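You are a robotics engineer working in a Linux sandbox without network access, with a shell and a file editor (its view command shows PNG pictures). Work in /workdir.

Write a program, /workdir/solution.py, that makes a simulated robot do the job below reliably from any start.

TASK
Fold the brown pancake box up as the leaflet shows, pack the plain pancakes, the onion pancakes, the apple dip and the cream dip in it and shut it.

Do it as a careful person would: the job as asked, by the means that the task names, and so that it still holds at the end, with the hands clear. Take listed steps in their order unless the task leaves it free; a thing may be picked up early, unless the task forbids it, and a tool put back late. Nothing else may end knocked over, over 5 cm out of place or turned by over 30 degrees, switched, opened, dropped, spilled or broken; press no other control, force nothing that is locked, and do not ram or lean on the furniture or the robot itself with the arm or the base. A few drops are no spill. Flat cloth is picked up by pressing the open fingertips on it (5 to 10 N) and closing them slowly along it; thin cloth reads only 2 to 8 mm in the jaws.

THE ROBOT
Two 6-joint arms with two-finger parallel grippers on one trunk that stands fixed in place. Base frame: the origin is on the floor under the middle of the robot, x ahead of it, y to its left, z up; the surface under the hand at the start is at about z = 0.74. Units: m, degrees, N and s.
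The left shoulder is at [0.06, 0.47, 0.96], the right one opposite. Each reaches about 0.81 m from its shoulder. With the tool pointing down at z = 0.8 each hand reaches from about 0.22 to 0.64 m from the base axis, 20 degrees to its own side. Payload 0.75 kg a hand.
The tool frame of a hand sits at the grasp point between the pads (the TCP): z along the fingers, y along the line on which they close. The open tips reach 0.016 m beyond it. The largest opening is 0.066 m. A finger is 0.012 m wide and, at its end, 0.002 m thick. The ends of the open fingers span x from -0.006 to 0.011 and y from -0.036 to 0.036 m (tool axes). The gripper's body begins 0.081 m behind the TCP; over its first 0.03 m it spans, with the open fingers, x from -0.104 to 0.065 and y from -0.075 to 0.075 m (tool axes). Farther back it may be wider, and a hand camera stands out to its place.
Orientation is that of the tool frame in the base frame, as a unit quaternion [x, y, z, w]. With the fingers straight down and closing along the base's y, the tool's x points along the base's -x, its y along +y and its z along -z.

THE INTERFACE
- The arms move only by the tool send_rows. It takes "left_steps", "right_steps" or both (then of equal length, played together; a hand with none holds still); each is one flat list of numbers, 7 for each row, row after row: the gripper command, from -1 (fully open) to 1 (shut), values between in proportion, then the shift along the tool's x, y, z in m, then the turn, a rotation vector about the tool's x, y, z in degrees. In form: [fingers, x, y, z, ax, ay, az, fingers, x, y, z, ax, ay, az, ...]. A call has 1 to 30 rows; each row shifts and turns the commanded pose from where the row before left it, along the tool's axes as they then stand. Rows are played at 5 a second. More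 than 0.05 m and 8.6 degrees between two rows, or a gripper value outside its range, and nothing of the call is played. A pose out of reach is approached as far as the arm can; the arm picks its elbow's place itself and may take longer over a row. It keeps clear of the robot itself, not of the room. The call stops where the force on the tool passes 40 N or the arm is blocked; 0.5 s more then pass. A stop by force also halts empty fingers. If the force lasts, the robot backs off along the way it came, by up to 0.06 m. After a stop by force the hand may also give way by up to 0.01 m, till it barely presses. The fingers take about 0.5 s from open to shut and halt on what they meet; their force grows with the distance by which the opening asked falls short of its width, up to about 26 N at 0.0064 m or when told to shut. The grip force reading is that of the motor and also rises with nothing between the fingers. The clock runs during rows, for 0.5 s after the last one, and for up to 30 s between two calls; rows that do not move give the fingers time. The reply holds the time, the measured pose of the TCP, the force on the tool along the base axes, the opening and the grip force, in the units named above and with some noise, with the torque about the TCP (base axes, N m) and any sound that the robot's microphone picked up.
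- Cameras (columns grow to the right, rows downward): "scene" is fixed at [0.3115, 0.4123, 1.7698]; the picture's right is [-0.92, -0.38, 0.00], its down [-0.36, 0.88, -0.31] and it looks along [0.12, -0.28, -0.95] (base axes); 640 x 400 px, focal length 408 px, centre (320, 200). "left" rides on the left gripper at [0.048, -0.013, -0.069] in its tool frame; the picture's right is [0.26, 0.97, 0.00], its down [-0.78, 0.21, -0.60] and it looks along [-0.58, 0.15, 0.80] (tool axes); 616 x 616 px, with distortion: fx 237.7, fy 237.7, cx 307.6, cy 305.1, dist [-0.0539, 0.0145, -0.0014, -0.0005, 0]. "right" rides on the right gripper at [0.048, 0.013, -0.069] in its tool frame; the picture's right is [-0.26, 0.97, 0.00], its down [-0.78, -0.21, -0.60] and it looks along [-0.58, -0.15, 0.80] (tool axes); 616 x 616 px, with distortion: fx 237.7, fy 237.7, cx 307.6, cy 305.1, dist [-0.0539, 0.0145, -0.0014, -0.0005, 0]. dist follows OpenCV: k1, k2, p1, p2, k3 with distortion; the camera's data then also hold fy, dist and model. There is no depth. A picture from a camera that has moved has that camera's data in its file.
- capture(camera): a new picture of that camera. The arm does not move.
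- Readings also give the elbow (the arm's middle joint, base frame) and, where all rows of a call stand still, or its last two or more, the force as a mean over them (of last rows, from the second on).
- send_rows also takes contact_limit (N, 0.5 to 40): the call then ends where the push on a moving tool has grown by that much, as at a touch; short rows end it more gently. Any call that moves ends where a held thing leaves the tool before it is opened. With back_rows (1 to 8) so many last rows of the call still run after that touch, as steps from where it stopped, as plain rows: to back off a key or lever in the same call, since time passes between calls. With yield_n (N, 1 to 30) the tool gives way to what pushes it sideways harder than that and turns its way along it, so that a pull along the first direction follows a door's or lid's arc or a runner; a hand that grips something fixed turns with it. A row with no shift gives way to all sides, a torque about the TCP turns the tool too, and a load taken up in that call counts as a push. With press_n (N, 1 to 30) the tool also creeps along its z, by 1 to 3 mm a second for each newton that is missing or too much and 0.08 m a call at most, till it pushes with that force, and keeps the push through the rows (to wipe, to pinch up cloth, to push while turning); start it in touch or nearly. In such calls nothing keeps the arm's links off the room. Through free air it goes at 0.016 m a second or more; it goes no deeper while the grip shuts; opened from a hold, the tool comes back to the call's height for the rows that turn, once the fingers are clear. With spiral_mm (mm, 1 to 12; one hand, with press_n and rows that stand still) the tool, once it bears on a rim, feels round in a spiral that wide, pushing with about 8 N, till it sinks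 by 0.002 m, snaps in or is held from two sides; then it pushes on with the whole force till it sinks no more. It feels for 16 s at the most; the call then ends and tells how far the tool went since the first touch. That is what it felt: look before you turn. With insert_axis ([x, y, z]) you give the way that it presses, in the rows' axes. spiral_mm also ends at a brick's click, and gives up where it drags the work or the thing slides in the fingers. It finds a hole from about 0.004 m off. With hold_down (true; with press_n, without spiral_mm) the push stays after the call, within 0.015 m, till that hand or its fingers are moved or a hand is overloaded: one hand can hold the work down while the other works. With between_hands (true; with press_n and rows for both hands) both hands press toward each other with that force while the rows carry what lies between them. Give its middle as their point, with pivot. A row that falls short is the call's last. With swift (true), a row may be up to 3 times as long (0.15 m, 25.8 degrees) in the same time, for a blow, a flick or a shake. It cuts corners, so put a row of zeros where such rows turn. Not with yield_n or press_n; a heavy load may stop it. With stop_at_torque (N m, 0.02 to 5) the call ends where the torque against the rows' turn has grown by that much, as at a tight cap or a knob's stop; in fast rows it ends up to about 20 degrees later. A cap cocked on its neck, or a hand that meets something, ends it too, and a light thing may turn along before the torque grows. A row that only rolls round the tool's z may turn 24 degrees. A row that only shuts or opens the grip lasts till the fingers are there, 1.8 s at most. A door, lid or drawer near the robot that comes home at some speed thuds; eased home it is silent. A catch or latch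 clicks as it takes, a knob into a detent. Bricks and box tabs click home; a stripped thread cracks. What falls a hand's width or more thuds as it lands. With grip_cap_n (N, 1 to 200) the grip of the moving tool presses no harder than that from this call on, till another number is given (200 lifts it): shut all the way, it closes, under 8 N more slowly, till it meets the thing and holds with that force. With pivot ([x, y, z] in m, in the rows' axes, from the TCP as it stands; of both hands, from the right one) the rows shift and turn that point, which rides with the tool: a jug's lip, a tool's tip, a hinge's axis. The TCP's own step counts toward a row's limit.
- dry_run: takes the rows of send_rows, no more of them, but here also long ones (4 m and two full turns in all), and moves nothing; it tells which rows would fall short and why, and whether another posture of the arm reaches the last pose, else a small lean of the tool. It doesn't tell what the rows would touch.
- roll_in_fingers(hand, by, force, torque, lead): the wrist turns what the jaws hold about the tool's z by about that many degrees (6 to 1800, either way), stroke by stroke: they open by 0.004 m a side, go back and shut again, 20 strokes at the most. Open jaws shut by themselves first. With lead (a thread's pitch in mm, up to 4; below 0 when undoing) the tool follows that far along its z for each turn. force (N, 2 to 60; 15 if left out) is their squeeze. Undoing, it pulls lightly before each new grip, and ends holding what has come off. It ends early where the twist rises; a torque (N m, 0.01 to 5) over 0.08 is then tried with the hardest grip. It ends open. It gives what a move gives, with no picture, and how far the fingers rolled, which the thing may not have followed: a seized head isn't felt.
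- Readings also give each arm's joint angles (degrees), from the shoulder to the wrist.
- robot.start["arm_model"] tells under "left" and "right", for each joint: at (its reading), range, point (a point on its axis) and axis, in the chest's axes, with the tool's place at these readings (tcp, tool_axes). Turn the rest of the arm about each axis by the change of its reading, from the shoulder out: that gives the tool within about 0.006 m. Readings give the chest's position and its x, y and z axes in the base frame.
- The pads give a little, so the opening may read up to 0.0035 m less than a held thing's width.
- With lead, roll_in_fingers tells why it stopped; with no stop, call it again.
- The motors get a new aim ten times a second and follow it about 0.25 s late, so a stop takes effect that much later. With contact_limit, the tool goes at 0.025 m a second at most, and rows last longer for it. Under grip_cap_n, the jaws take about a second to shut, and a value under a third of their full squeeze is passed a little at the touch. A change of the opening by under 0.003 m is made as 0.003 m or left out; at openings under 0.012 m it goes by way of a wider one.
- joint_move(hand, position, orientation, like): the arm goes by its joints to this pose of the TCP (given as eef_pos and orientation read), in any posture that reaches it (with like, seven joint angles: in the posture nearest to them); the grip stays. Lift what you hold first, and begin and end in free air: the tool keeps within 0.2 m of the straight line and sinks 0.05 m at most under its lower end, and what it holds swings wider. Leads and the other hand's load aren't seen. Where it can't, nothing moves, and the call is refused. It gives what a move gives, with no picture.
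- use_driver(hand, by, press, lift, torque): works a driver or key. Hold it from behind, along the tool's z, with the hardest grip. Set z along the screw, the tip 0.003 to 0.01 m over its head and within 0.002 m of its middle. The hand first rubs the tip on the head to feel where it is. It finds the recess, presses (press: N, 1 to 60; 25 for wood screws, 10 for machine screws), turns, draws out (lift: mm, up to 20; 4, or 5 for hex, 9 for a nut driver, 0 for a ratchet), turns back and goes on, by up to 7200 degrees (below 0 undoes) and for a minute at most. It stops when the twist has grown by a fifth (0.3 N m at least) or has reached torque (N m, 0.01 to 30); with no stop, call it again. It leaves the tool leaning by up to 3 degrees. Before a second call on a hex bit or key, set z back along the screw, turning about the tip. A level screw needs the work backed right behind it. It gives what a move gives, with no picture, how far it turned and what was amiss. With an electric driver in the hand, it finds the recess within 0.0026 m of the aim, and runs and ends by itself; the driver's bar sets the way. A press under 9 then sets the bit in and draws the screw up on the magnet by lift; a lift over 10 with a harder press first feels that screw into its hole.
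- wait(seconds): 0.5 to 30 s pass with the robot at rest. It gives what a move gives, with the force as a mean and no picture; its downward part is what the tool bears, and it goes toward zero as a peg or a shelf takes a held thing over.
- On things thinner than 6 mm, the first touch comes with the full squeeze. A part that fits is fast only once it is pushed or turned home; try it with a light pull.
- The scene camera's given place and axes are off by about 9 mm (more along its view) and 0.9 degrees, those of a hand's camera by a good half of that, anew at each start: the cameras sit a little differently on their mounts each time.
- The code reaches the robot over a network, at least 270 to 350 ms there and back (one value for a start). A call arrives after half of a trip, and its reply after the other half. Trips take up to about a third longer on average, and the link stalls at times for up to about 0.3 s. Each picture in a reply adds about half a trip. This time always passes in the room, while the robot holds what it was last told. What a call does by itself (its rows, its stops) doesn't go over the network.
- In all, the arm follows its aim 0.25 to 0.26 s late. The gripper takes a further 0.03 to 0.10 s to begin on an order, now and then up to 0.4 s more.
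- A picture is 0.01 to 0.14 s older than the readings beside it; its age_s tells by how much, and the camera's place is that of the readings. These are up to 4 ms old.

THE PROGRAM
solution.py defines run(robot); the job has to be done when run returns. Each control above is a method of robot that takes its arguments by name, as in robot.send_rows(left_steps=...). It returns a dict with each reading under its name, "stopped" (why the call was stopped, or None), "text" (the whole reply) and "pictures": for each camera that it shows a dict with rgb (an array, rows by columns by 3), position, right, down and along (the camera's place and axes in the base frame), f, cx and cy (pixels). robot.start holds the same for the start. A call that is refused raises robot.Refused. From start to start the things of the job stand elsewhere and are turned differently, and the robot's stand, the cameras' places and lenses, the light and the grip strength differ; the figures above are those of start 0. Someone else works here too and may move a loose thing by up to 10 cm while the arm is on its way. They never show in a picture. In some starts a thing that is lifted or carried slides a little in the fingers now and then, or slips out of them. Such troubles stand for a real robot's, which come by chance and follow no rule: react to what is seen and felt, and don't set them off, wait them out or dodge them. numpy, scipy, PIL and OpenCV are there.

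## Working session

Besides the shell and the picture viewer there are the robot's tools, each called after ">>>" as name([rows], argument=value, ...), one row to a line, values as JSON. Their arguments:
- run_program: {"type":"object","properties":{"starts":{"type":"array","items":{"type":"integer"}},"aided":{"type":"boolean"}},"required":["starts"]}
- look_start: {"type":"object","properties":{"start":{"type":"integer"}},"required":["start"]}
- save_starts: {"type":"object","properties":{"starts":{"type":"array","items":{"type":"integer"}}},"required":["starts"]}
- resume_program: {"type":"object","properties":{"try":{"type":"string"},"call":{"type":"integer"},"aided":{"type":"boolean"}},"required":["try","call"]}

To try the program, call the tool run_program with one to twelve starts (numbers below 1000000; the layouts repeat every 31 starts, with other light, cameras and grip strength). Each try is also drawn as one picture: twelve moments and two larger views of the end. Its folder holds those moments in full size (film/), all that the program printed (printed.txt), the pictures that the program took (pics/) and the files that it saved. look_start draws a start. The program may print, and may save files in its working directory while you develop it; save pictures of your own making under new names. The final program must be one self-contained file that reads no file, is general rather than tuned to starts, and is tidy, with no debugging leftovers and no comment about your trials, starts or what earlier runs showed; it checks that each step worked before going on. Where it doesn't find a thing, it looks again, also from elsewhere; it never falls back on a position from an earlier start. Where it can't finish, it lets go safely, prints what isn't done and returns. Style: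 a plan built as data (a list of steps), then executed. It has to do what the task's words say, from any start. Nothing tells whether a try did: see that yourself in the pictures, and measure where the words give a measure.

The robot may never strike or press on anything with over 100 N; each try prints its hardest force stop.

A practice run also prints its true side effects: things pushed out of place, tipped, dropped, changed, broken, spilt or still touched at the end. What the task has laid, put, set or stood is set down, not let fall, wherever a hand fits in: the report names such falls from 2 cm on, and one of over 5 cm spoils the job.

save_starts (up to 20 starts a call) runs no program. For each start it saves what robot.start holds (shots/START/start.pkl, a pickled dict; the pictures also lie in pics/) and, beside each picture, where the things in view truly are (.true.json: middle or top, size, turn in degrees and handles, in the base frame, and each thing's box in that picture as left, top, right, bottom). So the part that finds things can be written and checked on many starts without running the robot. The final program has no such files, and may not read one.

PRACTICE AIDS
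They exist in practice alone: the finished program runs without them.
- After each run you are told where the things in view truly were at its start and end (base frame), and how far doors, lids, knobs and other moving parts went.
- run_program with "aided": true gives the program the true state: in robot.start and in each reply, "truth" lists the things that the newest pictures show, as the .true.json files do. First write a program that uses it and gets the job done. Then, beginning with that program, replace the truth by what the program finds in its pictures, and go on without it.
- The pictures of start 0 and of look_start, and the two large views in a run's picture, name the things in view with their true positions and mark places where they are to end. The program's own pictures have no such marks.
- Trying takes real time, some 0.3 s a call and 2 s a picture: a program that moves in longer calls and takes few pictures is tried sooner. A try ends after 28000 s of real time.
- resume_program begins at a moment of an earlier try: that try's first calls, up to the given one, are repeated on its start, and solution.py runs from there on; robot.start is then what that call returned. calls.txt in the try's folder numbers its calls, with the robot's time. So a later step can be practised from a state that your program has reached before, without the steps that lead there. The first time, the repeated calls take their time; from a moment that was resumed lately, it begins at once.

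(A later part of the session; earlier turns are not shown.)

```bash
cd /workdir; ls; wc -l src/*.py
```

```text
__pycache__
dev
ex
mk.py
pics
runs
shots
solution.py
src
start0
   91 src/a_base.py
  292 src/b_arm.py
  115 src/c_box.py
  218 src/d_see.py
   48 src/d_tubs.py
  104 src/e_job.py
  341 src/f_fold.py
  107 src/g_pack.py
  138 src/h_lid.py
  114 src/i_plan.py
 1568 total
```

```bash
cd /workdir; cat src/a_base.py src/b_arm.py
```

```text
import copy
import re
from collections import Counter
from contextlib import suppress
from functools import cached_property

import cv2
import numpy as np
from scipy.ndimage import map_coordinates
from scipy.optimize import least_squares
from scipy.spatial.transform import Rotation

MM = 0.001
TABLE = 0.740
UP = np.array([0.0, 0.0, 1.0])
HANDS = ("left", "right")


class Trouble(Exception):
    """A step could not be done."""


class Stalled(Trouble):
    """A move was stopped before its end."""


def require(condition, complaint, kind=Trouble):
    if not condition:
        raise kind(complaint)


# ---------------------------------------------------------------- geometry

def unit(v):
    v = np.asarray(v, float)
    return v / np.linalg.norm(v)


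def cos(degrees):
    return np.cos(np.radians(degrees))


def sin(degrees):
    return np.sin(np.radians(degrees))


def turn(axis, degrees):
    x, y, z = unit(axis)
    k = np.array([[0, -z, y], [z, 0, -x], [-y, x, 0]])
    return np.eye(3) + sin(degrees) * k + (1 - cos(degrees)) * k @ k


def rotvec(R):
    return Rotation.from_matrix(R).as_rotvec(degrees=True)


def from_rotvec(v):
    return Rotation.from_rotvec(v, degrees=True).as_matrix()


def orthonormal(M):
    u, _, v = np.linalg.svd(M)
    return u @ v


def frame(z, y):
    """Tool axes with the fingers along z, closing as nearly as possible along y."""
    z = unit(z)
    y = unit(np.asarray(y, float) - z * np.dot(y, z))
    return np.column_stack([np.cross(y, z), y, z])


def heading(azimuth, dip=0.0):
    return np.array([cos(azimuth) * cos(dip), sin(azimuth) * cos(dip), -sin(dip)])


def pointing(azimuth, dip, roll=0.0, lean=0.0):
    """Tool axes for fingers pointing this way. Unrolled, they close in the upright plane, the +y finger on top;
    lean swings them about the line on which they close."""
    return frame(heading(azimuth, dip), heading(azimuth, dip - 90)) @ turn([0, 1, 0], lean) @ turn(UP, roll)


def sweep(first, last, step):
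    """Values from first to last, both included, no more than step apart."""
    return np.linspace(first, last, int(np.ceil(abs(last - first) / step)) + 1)


def ramp(x, xs, ys):
    return float(np.interp(x, xs, ys))


# ---------------------------------------------------------------- the arms

MOVING_JOINTS = [0, 1, 3, 4, 5, 6]
JOINT_GIVE = np.array([0.7, 0.21, 0.15, 1.0, 0.35, 0.8])  # degrees per N m
FULL_GAP = 66.0
HARD_PUSH = 35.0  # N
TIP = np.array([2.5, 0.0, 16.0]) * MM
PALM = np.array([0.0, 0.0, -50.0]) * MM


def fingertip(side, gap):
    """The end of the +y (1) or -y (-1) finger's pad, in tool axes."""
    return TIP + [0, side * gap / 2 * MM, 0]


class Pose:
    """A wanted state of a hand: its point 'at' (tool axes) lies at 'place'; gap in mm, push in N.
    Mirrored axes give the mirror image of a pose, in which the fingers change places."""

    def __init__(self, place, axes, gap, at=TIP, push=(0, 0, 0)):
        swap = np.array([1, np.sign(np.linalg.det(axes)), 1])
        self.place, self.axes, self.gap = np.array(place, float), axes * swap, gap
        self.at, self.push = at * swap, np.array(push, float)

    @property
    def tcp(self):
        return self.place - self.axes @ self.at

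    def but(self, shift=0.0, **changes):
        values = {**vars(self), **changes}
        values["place"] = values["place"] + shift
        return Pose(**values)

    def swung(self, centre, R):
        return self.but(place=centre + R @ (self.place - centre), axes=R @ self.axes)

    def aloft(self, height=115):
        """The same pose, raised to at least so many mm over the table."""
        return self.but(shift=UP * max(TABLE + height * MM - self.place[2], 0))

    def backed(self, mm):
        return self.but(shift=-self.axes[:, 2] * mm * MM, push=(0, 0, 0))

    def toward(self, other, step, degrees=6.0):
        """Poses on the straight way to another, this one left out."""
        start = self.tcp + self.axes @ other.at
        swing = rotvec(other.axes @ self.axes.T)
        n = max(1, int(np.ceil(max(np.linalg.norm(other.place - start) / (step * MM), np.linalg.norm(swing) / degrees,
                                   np.linalg.norm(other.push - self.push) / 5) - 1e-6)))
        return [Pose(start + (other.place - start) * k, from_rotvec(swing * k) @ self.axes,
                     self.gap + (other.gap - self.gap) * k, other.at, self.push + (other.push - self.push) * k)
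                for k in np.arange(1, n + 1) / n]


class Chain:
    """Kinematics of one arm."""

    def __init__(self, model, chest):
        self.at = np.array(model["at"])[MOVING_JOINTS]
        self.points = np.array(model["point"])[MOVING_JOINTS] + chest
        self.axes = np.array([unit(a) for a in np.array(model["axis"])[MOVING_JOINTS]])
        self.limits = np.array(model["range"])[MOVING_JOINTS]
        self.tcp = np.array(model["tcp"]) + chest
        self.tool = orthonormal(np.array(model["tool_axes"]).T)

    def corrected(self, offsets, shift):
        """The same arm with its joints truly so many degrees beyond their readings and its foot shifted."""
        other = copy.copy(self)
        other.at, other.points, other.tcp = self.at - offsets, self.points + shift, self.tcp + shift
        return other

    def links(self, q):
        """The TCP's place and axes, and each joint's place and axis."""
        R, t = np.eye(3), np.zeros(3)
        points, axes = np.zeros((6, 3)), np.zeros((6, 3))
        for i in range(6):
            points[i], axes[i] = R @ self.points[i] + t, R @ self.axes[i]
            R = R @ turn(self.axes[i], q[i] - self.at[i])
            t = points[i] - R @ self.points[i]
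        return R @ self.tcp + t, R @ self.tool, points, axes

    def pose(self, q):
        return self.links(q)[:2]

    def solve(self, p, R, q):
        """Joint angles for a pose, starting from q, and by how much they miss it."""
        q = np.array(q, float)
        for _ in range(40):
            here, axes_now, points, axes = self.links(q)
            miss = np.r_[p - here, 0.2 * np.radians(rotvec(R @ axes_now.T))]
            if np.linalg.norm(miss) < 1e-5:
                break
            J = np.hstack([np.cross(axes, here - points), 0.2 * axes]).T
            step = np.degrees(np.linalg.solve(J.T @ J + 1e-6 * np.eye(6), J.T @ miss))
            q = np.clip(q + step * min(1, 20 / np.abs(step).max()), *self.limits.T)
        return q, np.linalg.norm(miss)

    def placed(self, q, at, place):
        """These joint angles, with shoulder and elbow changed so that a point of the hand comes to a place."""
        q = np.array(q, float)
        for _ in range(30):
            p, R, points, axes = self.links(q)
            J = np.cross(axes[:3], p + R @ at - points[:3]).T
            step = np.degrees(np.linalg.solve(J.T @ J + 1e-5 * np.eye(3), J.T @ (place - p - R @ at)))
            if np.abs(step).max() < 0.02:
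                break
            q[:3] = np.clip(q[:3] + step * min(1, 25 / np.abs(step).max()), *self.limits[:3].T)
        return q

    def posture(self, p, R):
        """Joint angles for a pose with the wrist bent down, and by how much they miss it."""
        wrist = self.tool.T @ (self.points[4] - self.tcp)
        q = self.placed([0, 10, 90, 0, 0, 0], wrist, p + R @ wrist)
        _, flat, _, axes = self.links(q)
        basis = orthonormal(np.column_stack([axes[3], axes[4], np.cross(axes[3], axes[4])]))
        a, b, c = Rotation.from_matrix(basis.T @ R @ flat.T @ basis).as_euler("XYX", degrees=True)
        q[3:] = (np.array([a, b, c * np.sign(axes[5] @ axes[3])]) + 180) % 360 - 180
        return self.solve(p, R, np.clip(q, *self.limits.T))

    def give(self, q, force):
        """By how much the joints' aims have to lead for the fingertips to push with this force."""
        p, R, points, axes = self.links(q)
        return (np.cross(p + R @ TIP - points, force) * axes).sum(1) * JOINT_GIVE

    def play(self, q):
        """Where each joint's aim has to lie for it to stand at q: middle and half width of its friction band."""
        p, R, points, axes = self.links(q)
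        load = np.zeros(6)
        masses = [(6, p + R @ [-0.01, 0, -0.11], 0.9), (4, points[3], 0.7), (2, (points[1] + 2 * points[2]) / 3, 0.8)]
        for n, place, kg in masses:
            load[:n] += (np.cross(place - points[:n], -9.81 * kg * UP) * axes[:n]).sum(1)
        sag = np.array([0, -0.166, 0.109, 0, 0.024, 0]) + np.array([0, -0.119, -0.152, -0.436, -0.182, 0]) * load
        band = np.array([0.147, 0.141, 0.28, 0.14, 0.19, 0.13]) + np.array([0, 0.075, 0, 0, 0, 0]) * np.abs(load)
        return sag, band


class Arm:
    """One arm: moves through wanted true poses, allowing for joint offsets, sag and friction."""

    def __init__(self, robot, name):
        self.robot, self.name = robot, name
        self.partner, self.unsure, self.clicks = None, False, 0
        self.told = self.chain = Chain(robot.start["arm_model"][name], np.array(robot.start["chest position"]))
        self.read(robot.start)
        self.settle(FULL_GAP)
        (p, R), (place, axes) = self.read_pose, camera_pose(robot.start["pictures"][name])
        self.told_mount = self.mount = (R.T @ (place - p), R.T @ axes)

    def read(self, reply):
        n = self.name
        self.read_pose = (np.array(reply[n + "_eef_pos"]), Rotation.from_quat(reply[n + "_orientation"]).as_matrix())
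        self.q = self.told.solve(*self.read_pose, np.array(reply[n + "_joint angles"])[MOVING_JOINTS])[0]
        self.force = np.array(reply[n + "_force"])
        self.opening = reply[n + "_opening"] / MM
        self.clicks += sum(line.count("click") for line in reply.get("text", "").splitlines() if line.startswith("heard"))

    def settle(self, gap, aim=None):
        """Take the arm's present place as its goal."""
        self.aim = aim or self.read_pose
        self.q_goal, self.drift, self.lead = self.q.copy(), np.zeros(6), np.zeros(6)
        self.goal = Pose(*self.pose, gap, at=np.zeros(3))

    @property
    def pose(self):
        return self.chain.pose(self.q)

    def point(self, at=TIP):
        p, R = self.pose
        return p + R @ at

    @property
    def miss(self):
        """From the goal to where the hand has got to."""
        return self.point(self.goal.at) - self.goal.place

    def look(self):
        picture = self.robot.capture(camera=self.name)["pictures"][self.name]
        place, axes = camera_pose(picture)
        R = axes @ self.told_mount[1].T
        view = View(picture, self.told.solve(place - R @ self.told_mount[0], R, self.q)[0])
        return view.carried(self.chain, self.mount)

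    def look_from(self, pose):
        self.travel(pose, rest=2)
        return self.look()

    def reached(self, pose, solution):
        if solution[1] > 0.002:
            raise Trouble(f"the {self.name} arm does not reach {np.round(pose.place, 3)}")
        return solution[0]

    def joints(self, pose, near):
        return self.reached(pose, self.chain.solve(pose.tcp, pose.axes, near))

    def row(self, pose, q):
        lead = self.told.give(q, pose.push)
        self.drift = np.clip(self.drift + (q + lead - self.q_goal - self.lead) / 0.12, -1, 1)
        sag, band = self.told.play(q)
        p, R = self.told.pose(q + lead + sag + band * self.drift)
        old_p, old_R = self.aim
        self.aim, self.q_goal, self.lead, self.goal = (p, R), q, lead, pose
        return [np.clip(1 - 2 * pose.gap / FULL_GAP, -1, 1), *(old_R.T @ (p - old_p)), *rotvec(old_R.T @ R)]

    def play(self, track, laden=False, **options):
        """Play pairs of a pose and its joint angles, a row each. Unless the hand is laden, the move goes on
        where something leaves the fingers."""
        while track:
            rows, track = track[:30], track[30:]
            steps = [float(x) for pose, q in rows for x in self.row(pose, q)]
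            try:
                reply = self.robot.send_rows(**{self.name + "_steps": steps}, **options)
            except self.robot.Refused as why:
                self.halted(self.opening)
                raise Trouble(f"the {self.name} arm's move was refused: {why}")
            self.read(reply)
            self.partner.read(reply)
            why, miss = reply["stopped"], np.linalg.norm(self.miss)
            if why:
                row = re.search(r"row (\d+)", why)
                (pose, q), *later = rows[min(int(row[1]) if row else 30, len(rows)) - 1:]
                self.halted(pose.gap)
                self.partner.resume()
                require("left the tool" in why and not laden, f"the {self.name} arm was held up: {why}", Stalled)
                track = [(part, self.joints(part, q)) for part in self.goal.toward(pose, 10)] + later + track
            elif "out of reach" in reply["text"]:
                self.halted(self.goal.gap)
                require(miss < 7 * MM, f"the {self.name} arm does not get to its place")

    def halted(self, gap):
        """A stop leaves the aim where the hand barely presses."""
        self.settle(gap, self.told.pose(self.q + self.told.play(self.q)[0]))
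        self.unsure = True

    def resume(self):
        """The other hand's stop has stopped this one too: press again if it did."""
        goal = self.goal
        self.halted(goal.gap)
        if goal.push.any():
            self.move(goal)

    def move(self, *poses, step=20.0, rest=0, **options):
        """Go through poses on straight lines, by step mm a row at most."""
        track = [(self.goal, self.q_goal)]
        for key in poses:
            for pose in track[-1][0].toward(key, step):
                last, q = track[-1]
                parts = np.abs(self.joints(pose, q) - q).max() / 12
                for part in last.toward(pose, step, 6.0 / parts) if parts > 1 else [pose]:
                    track.append((part, self.joints(part, track[-1][1])))
        self.play(track[1:] + track[-1:] * rest, **options)

    def press(self, poses, enough=lambda: False):
        """Go through poses that push ever harder, until that is enough or nears what the arm may exert."""
        with suppress(Stalled):
            for pose in poses:
                self.move(pose, step=1.5, rest=1)
                say("press", self)
                if enough() or np.linalg.norm(self.force) > HARD_PUSH:
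                    break

    def travel(self, *poses, rest=0):
        """Go through poses in free air: the hand on straight lines, the wrist joint by joint."""
        if self.unsure or np.linalg.norm(self.miss) > 0.008:
            with suppress(self.robot.Refused):
                self.anchor(self.goal, self.q_goal)
        track = [(self.goal, self.q_goal)]
        for key in poses:
            start, end = track[-1][1], self.reached(key, self.chain.posture(key.tcp, key.axes))
            first, last = (p + R @ PALM for p, R in map(self.chain.pose, (start, end)))
            way = [self.chain.placed(start + (end - start) * k, PALM, first + (last - first) * k) for k in np.linspace(0, 1, 17)]
            places, turns = zip(*map(self.chain.pose, way))
            rows = np.cumsum([0] + [max(np.linalg.norm(places[i + 1] - places[i]) / 0.04, np.abs(way[i + 1] - way[i]).max() / 14,
                                        np.linalg.norm(rotvec(turns[i + 1] @ turns[i].T)) / 7, 1e-3) for i in range(16)])
            for row in sweep(0, rows[-1], 1)[1:-1]:
                q = np.array([np.interp(row, rows, angles) for angles in np.transpose(way)])
                track.append((Pose(*self.chain.pose(q), key.gap, np.zeros(3)), q))
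            track.append((key, end))
        self.play(track[1:] + track[-1:] * rest)

    def grip(self, gap, rows=3, cap=200):
        self.play([(self.goal.but(gap=gap), self.q_goal)] * rows, grip_cap_n=cap)

    def anchor(self, pose, q=None):
        """Go to a pose by the robot's own joint move, after which its aim is known exactly."""
        q = self.reached(pose, self.chain.posture(pose.tcp, pose.axes)) if q is None else q
        p, R = self.told.pose(q)
        self.read(self.robot.joint_move(hand=self.name, position=list(p), like=list(np.insert(q, 2, 0)),
                                        orientation=list(Rotation.from_matrix(R).as_quat())))
        self.settle(self.goal.gap, (p, R))
        self.unsure = False
```

```bash
cd /workdir; cat src/c_box.py src/d_see.py
```

```text
# ---------------------------------------------------------------- the box

# Box axes: x along the long side, y toward the lid, z up; mm, from the middle of the floor, on the table.
CARD = 3.0
WALL_CREASE, EAR_CREASE, SIDE_CREASE, RIM_CREASE, INNER_CREASE = 69.0, 100.0, 103.3, 166.3, 173.2
LID_CREASE, WING_CREASE, TUCK_CREASE = 131.7, 92.5, 266.3
WALL_EDGE, EAR_EDGE, INNER_EDGE, WING_EDGE, TUCK_EDGE = 131.0, 165.2, 235.0, 146.8, 324.0
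SIDES = {"left": -1, "right": 1}


def both_sides(half):
    return half + [(-x, y) for x, y in reversed(half)]


def blank_panels():
    """Each panel's parent, the way from its crease to its far edge, its crease's distance and its flat outline."""
    panels = {
        "floor": (None, None, 0, both_sides([(SIDE_CREASE, -69), (SIDE_CREASE, 69)])),
        "front wall": ("floor", (0, -1), WALL_CREASE,
                       both_sides([(2, -121), (8, -124.5), (11, -131), (100, -131), (100, -69)])),
        "back wall": ("floor", (0, 1), WALL_CREASE, both_sides([(100, 69), (100, LID_CREASE)])),
        "lid": ("back wall", (0, 1), LID_CREASE, both_sides([(92.5, LID_CREASE), (92.5, TUCK_CREASE)])),
        "tuck": ("lid", (0, 1), TUCK_CREASE,
                 both_sides([(88.3, TUCK_CREASE), (88.3, 304), (83.5, 315.5), (75, 322), (65, TUCK_EDGE)])),
    }
    ear = [(100, 71), (162, 71), (165.2, 75), (165.2, 114), (140.5, 126.6), (100, 129.7)]
    inner = [(173.2, 66), (235, 63), (235, 50), (237.7, 47), (237.7, 25), (235, 22)]
    wing = [(92.5, 133), (99, 134.8), (111, 141), (122, 150.5), (134, 167), (146.8, 190), (146.8, 241.3), (92.5, 260.5)]
    for side, s in SIDES.items():
        for name, parent, crease, outline in [
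            ("front ear", "front wall", EAR_CREASE, [(x, -y) for x, y in ear]),
            ("back ear", "back wall", EAR_CREASE, ear),
            ("outer", "floor", SIDE_CREASE, [(103.3, -69), (166.3, -69), (166.3, 69), (103.3, 69)]),
            ("rim", side + " outer", RIM_CREASE, [(166.3, -66), (173.2, -66), (173.2, 66), (166.3, 66)]),
            ("inner", side + " rim", INNER_CREASE, inner + [(x, -y) for x, y in reversed(inner)]),
            ("wing", "lid", WING_CREASE, wing),
        ]:
            panels[f"{side} {name}"] = (parent, (s, 0), crease, [(s * x, y) for x, y in outline])
    return panels


PANELS = blank_panels()


class Box:
    """Where the box stands and how far each panel is folded. With mirror -1 its right end is called the left one."""

    def __init__(self, x, y, yaw, folds=None, mirror=1):
        self.x, self.y, self.yaw, self.mirror = x, y, yaw, mirror
        self.folds = dict(folds or dict.fromkeys(PANELS, 0.0))

    def but(self, folds=(), **changes):
        return Box(**{**vars(self), **changes, "folds": {**self.folds, **dict(folds)}})

    def mirrored(self):
        other = {"left": "right", "right": "left"}
        folds = {" ".join(other.get(word, word) for word in name.split()): fold for name, fold in self.folds.items()}
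        return self.but(folds, mirror=-self.mirror)

    @property
    def loose_walls(self):
        """The long walls that have been raised, so long as no end wall holds them."""
        held = any(self.folds[side + " outer"] > 80 for side in SIDES)
        return [wall for wall in ("front wall", "back wall") if self.folds[wall] > 10 and not held]

    @property
    def axes(self):
        return turn(UP, self.yaw) * [self.mirror, 1, 1]

    def at(self, x, y, z=0.0):
        return np.array([self.x, self.y, TABLE]) + self.axes @ [x, y, z] * MM

    def shifted(self, x, y):
        return self.but(x=self.at(x, y)[0], y=self.at(x, y)[1])

    def local(self, point):
        return (np.asarray(point) - self.at(0, 0)) @ self.axes / MM

    def pointing(self, *angles, **more):
        return self.axes @ pointing(*angles, **more)

    def placing(self, name):
        """The turn and shift that take a panel's flat coordinates, in m, to the base frame."""
        parent, outward, crease, _ = PANELS[name]
        if parent is None:
            return self.axes, self.at(0, 0)
        R, t = self.placing(parent)
        hinge = np.array([*np.multiply(outward, crease), CARD / 2]) * MM
        fold = turn(np.cross([*outward, 0], UP), self.folds[name])
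        return R @ fold, t + R @ (hinge - fold @ hinge)

    def on(self, name, x, y, z=CARD / 2):
        R, t = self.placing(name)
        return R @ [x, y, z] * MM + t

    def carry(self, name, pose):
        """A pose given in a panel's flat coordinates, as it lies with the panel folded."""
        R, t = self.placing(name)
        return pose.but(place=R @ pose.place + t, axes=R @ pose.axes)

    def toward(self, other, step=8.0, degrees=4.0):
        """States on the way to another, this one left out."""
        angles = [other.yaw - self.yaw] + [other.folds[name] - self.folds[name] for name in PANELS]
        n = max(1, int(np.ceil(max(np.hypot(other.x - self.x, other.y - self.y) / (step * MM),
                                   np.abs(angles).max() / degrees))))
        return [Box(self.x + (other.x - self.x) * k, self.y + (other.y - self.y) * k, self.yaw + angles[0] * k,
                    {name: self.folds[name] + angle * k for name, angle in zip(PANELS, angles[1:])}, self.mirror)
                for k in np.arange(1, n + 1) / n]

    def outline(self, name, z=CARD / 2):
        R, t = self.placing(name)
        flat = np.array(PANELS[name][3], float)
        return np.c_[flat, np.full(len(flat), z)] * MM @ R.T + t


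# ---------------------------------------------------------------- seeing

def camera_pose(picture):
    axes = orthonormal(np.column_stack([picture["right"], picture["down"], picture["along"]]))
    return np.array(picture["position"], float), axes


class View:
    """A picture with its camera; q holds the joint angles of the arm that carries it."""

    def __init__(self, picture, q=None):
        self.q = q
        self.place, self.axes = camera_pose(picture)
        self.focal = np.array([picture["f"], picture.get("fy", picture["f"])])
        self.centre = np.array([picture["cx"], picture["cy"]])
        self.lens = np.array(picture.get("dist", np.zeros(5)), float)
        self.rgb = cv2.GaussianBlur(picture["rgb"].astype(np.float32), (0, 0), 0.7)
        self.light = self.rgb.mean(2)
        self.redness = (self.rgb[..., 0] - self.rgb[..., 1]) / (3 * self.light + 10)

    def carried(self, chain, mount):
        p, R = chain.pose(self.q)
        self.place, self.axes = p + R @ mount[0], R @ mount[1]
        return self

    @cached_property
    def kinds(self):
        """1 where the picture shows brown card, -1 where it shows the green table or the red tray, else 0."""
        pixels = self.project(np.stack(np.meshgrid(sweep(0.26, 0.6, 0.01), sweep(-0.25, 0.65, 0.01), TABLE), -1))
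        red, light = self.sample(self.redness, pixels, 0), self.sample(self.light, pixels, 0)
        dark = 0.4 * np.percentile(light[light > 0], 80)
        red = self.redness - np.percentile(red[light > 1.5 * dark], 10)
        return (self.light > dark) * np.select([red < 0.06, red < 0.23, red > 0.3], [-1.0, 1.0, -1.0])

    def kind_at(self, points):
        return self.sample(self.kinds, self.project(points), 0)

    def above(self, box):
        """This camera, turned to a box and with a lens wide enough to show all of it."""
        other = copy.copy(self)
        other.axes, other.focal = frame(box.at(0, 60) - self.place, self.axes[:, 1]), self.focal / 2.5
        return other

    def project(self, points):
        local = (np.asarray(points) - self.place) @ self.axes
        x, y = np.moveaxis(local[..., :2] / np.maximum(local[..., 2:], 1e-3), -1, 0)
        k1, k2, p1, p2, k3 = self.lens
        r2 = np.minimum(x * x + y * y, 4.0)
        radial = 1 + r2 * (k1 + r2 * (k2 + r2 * k3))
        u, v = x * radial + 2 * p1 * x * y + p2 * (r2 + 2 * x * x), y * radial + p1 * (r2 + 2 * y * y) + 2 * p2 * x * y
        return np.clip(np.stack([u, v], -1) * self.focal + self.centre, -1e5, 1e5)

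    def sample(self, image, pixels, outside=np.nan):
        return map_coordinates(image, [pixels[..., 1], pixels[..., 0]], order=1, cval=outside)


def edge_samples(name, spacing=5.0):
    """Points along a panel's outline, with the outward normal at each (flat coordinates, mm)."""
    corners = np.array(PANELS[name][3], float)
    following = np.roll(corners, -1, 0)
    sense = np.sign((corners[:, 0] * following[:, 1] - corners[:, 1] * following[:, 0]).sum())
    points, normals = [], []
    for a, b in zip(corners, following):
        n = int(np.linalg.norm(b - a) / spacing)
        for k in range(n):
            points.append([*(a + (b - a) * (k + 0.5) / n), CARD / 2])
            normals.append([*(sense * unit(b - a)[::-1] * [1, -1]), 0])
    return np.array(points), np.array(normals)


SAMPLES = {name: edge_samples(name) for name in PANELS}


def silhouette(view, box):
    """The box's outline as it should show: panel names, flat points (m), pixels and outward directions."""
    covered = np.zeros(view.light.shape, np.uint8)
    found = []
    for name, (points, normals) in SAMPLES.items():
        R, t = box.placing(name)
        world = points * MM @ R.T + t
        ahead = (world - view.place) @ view.axes[:, 2] > 0.02
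        if not ahead.any():
            continue
        points, normals, world = points[ahead], normals[ahead], world[ahead]
        pixels = view.project(world)
        cv2.fillPoly(covered, [np.round(pixels).astype(np.int32)], 1)
        along = view.project(world + np.cross(UP, normals) * MM @ R.T) - pixels
        out = along[:, ::-1] * [1, -1] / (np.linalg.norm(along, axis=1, keepdims=True) + 1e-9)
        out *= np.sign(((view.project(world + normals * MM @ R.T) - pixels) * out).sum(1))[:, None]
        face = np.sign(((view.project(world + R[:, 2] * MM) - pixels) * out).sum(1))
        flat = (points + np.outer(face, UP) * CARD / 2) * MM
        found.append((np.full(len(flat), name), flat, view.project(flat @ R.T + t), out))
    names, flat, pixels, out = (np.concatenate(part) for part in zip(*found))
    free = np.all([view.sample(covered, pixels + out * d, 1) == 0 for d in (2.5, 6)], 0)
    return names[free], flat[free], pixels[free], out[free]


class Edges:
    """Where brown card gives way to the green table, near the outline that a box should have."""

    def __init__(self, view, box, reach):
        names, flat, pixels, out = silhouette(view, box)
        offsets = np.arange(-reach - 4, reach + 4.1, 0.5)
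        lines = pixels[:, None] + out[:, None] * offsets[:, None]
        red, light = view.sample(view.redness, lines), view.sample(view.light, lines, 0)
        inner, outer = (red[:, :-16] + red[:, 3:-13]) / 2, (red[:, 13:-3] + red[:, 16:]) / 2
        before, after, middle = red[:, 8:-8], red[:, 9:-7], (inner + outer) / 2
        lit = np.minimum(light[:, :-16], light[:, 16:]) > 45
        step = lit & (inner - outer > 0.06) & (inner - outer < 0.19) & (before > middle) & (after <= middle)
        distance = np.where(step, offsets[8:-8] + 0.5 * (before - middle) / np.where(step, before - after, 1), np.inf)
        nearest = distance[np.arange(len(distance)), np.abs(distance).argmin(1)] if len(distance) else np.zeros(0)
        hit = np.isfinite(nearest)
        self.view, self.expected = view, names
        self.names, self.flat, self.out = names[hit], flat[hit], out[hit]
        self.pixels = pixels[hit] + self.out * nearest[hit, None]
        self.groups = {name: self.names == name for name in set(self.names)}

    def misfit(self, box):
        world = np.zeros_like(self.flat)
        for name, group in self.groups.items():
            R, t = box.placing(name)
            world[group] = self.flat[group] @ R.T + t
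        return ((self.view.project(world) - self.pixels) * self.out).sum(1)


def fit_outline(views, model, spread, reaches):
    """Fit values, each about as large as its spread, for which model(values) gives the box that the views show."""
    spread = np.array(spread, float)
    x = np.zeros(len(spread))
    for reach in reaches:
        box = model(x * spread)
        edges = [Edges(view, box, reach) for view in views]
        width = max(reach / 6, 0.7)

        def residuals(x):
            box = model(x * spread)
            r = np.concatenate([e.misfit(box) for e in edges]) / width
            return np.r_[0.5 * np.sign(r) * np.sqrt(np.log1p(r * r)), x]

        result = least_squares(residuals, x, method="lm", max_nfev=12 * (len(x) + 1), xtol=1e-3, ftol=1e-4)
        x = result.x
    box = model(x * spread)
    good = np.concatenate([e.names[np.abs(e.misfit(box)) < 1.5] for e in edges])
    doubt = np.sqrt(np.diag(np.linalg.inv(result.jac.T @ result.jac))) * spread
    return x * spread, doubt, good


def border(view, box, width):
    """Places that lie so many mm inside and outside of the box's outline, as a camera sees it."""
    names, flat, _, out = silhouette(view, box)
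    for name in set(names):
        R, t = box.placing(name)
        flat[names == name] = flat[names == name] @ R.T + t
    across = out @ view.axes[:, :2].T * width * MM
    return flat - across, flat + across


def agreement(views, box):
    """The share of the box's visible outline that has card inside of it and none outside."""
    inside, outside = np.hstack([[view.kind_at(points) for points in border(view, box, 4)] for view in views])
    return ((inside > 0.5) & (outside < -0.5)).sum() / max((np.abs(inside * outside) > 0.5).sum(), 30)


def likeliest_fold(views, box, panel):
    """The fold of a panel that suits the pictures best; where they tell little, the one that it is taken to have."""
    def score(fold):
        total = -0.1 * abs(fold - box.folds[panel])
        for view in views:
            inside, outside = map(view.kind_at, border(view, box.but({panel: fold}), 4))
            total += ((inside > 0.5) & (outside < -0.5)).sum() - (inside < -0.5).sum()
        return total

    return max([box.folds[panel], *range(0, 106, 3)], key=score)


def search(view, box, reach, swing):
    """The place, within reach mm and swing degrees of a box's, at which its outline suits a picture best."""
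    for step, degrees in [(16, 6), (5, 2)]:
        inside, outside = (points[::3] - box.at(0, 0) for points in border(view.above(box), box, step * 0.6))
        offsets = sweep(-reach, reach, step) * MM
        places = box.at(0, 0) + np.stack(np.meshgrid(offsets, offsets, 0), -1).reshape(-1, 1, 3)
        best = (-np.inf, box)
        for angle in sweep(-swing, swing, degrees):
            within, without = (view.kind_at(places + points @ turn(UP, angle).T) for points in (inside, outside))
            score = (within - without).mean(1)
            if score.max() > best[0]:
                x, y, _ = places[score.argmax(), 0]
                best = (score.max(), box.but(x=x, y=y, yaw=box.yaw + angle))
        box, reach, swing = best[1], 20, 8
    return box, best[0] / 2


def fit_box(views, box, panels):
    """The box, moved and with these panels turned to suit the pictures, and at how many points it does."""
    def model(x):
        return box.but({panel: box.folds[panel] + angle for panel, angle in zip(panels, x[3:])},
                       x=box.x + x[0] * MM, y=box.y + x[1] * MM, yaw=box.yaw + x[2])

    x, doubt, good = fit_outline(views, model, [8, 8, 4] + [8] * len(panels), (30, 20, 12, 6, 3))
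    print("  fit", x[:3].round(1), doubt[:3].round(1), len(good), "agree %.2f" % agreement(views, model(x)), *[f"{p} {model(x).folds[p]:.0f}+-{d:.0f}" for p, d in zip(panels, doubt[3:])])  # dev
    return model(x), len(good)


def calibrate(arm, views, box):
    """Fit the arm's joint offsets, its height and its camera's mount, and the flat blank's place, to pictures."""
    def model(x):
        arm.chain = arm.told.corrected(x[:6], UP * x[6] * MM)
        arm.mount = (arm.told_mount[0] + x[7:10] * MM, from_rotvec(x[10:13]) @ arm.told_mount[1])
        for view in views:
            view.carried(arm.chain, arm.mount)
        return box.but(x=box.x + x[13] * MM, y=box.y + x[14] * MM, yaw=box.yaw + x[15])

    spread = [0.7, 0.7, 0.7, 3, 3, 3, 4, 4, 4, 4, 0.5, 0.5, 0.5, 20, 20, 4]
    x, doubt, good = fit_outline(views, model, spread, (40, 30, 20, 12, 6, 3, 3))
    print('calib', x, len(good))  # dev
    return model(x), len(good)
```

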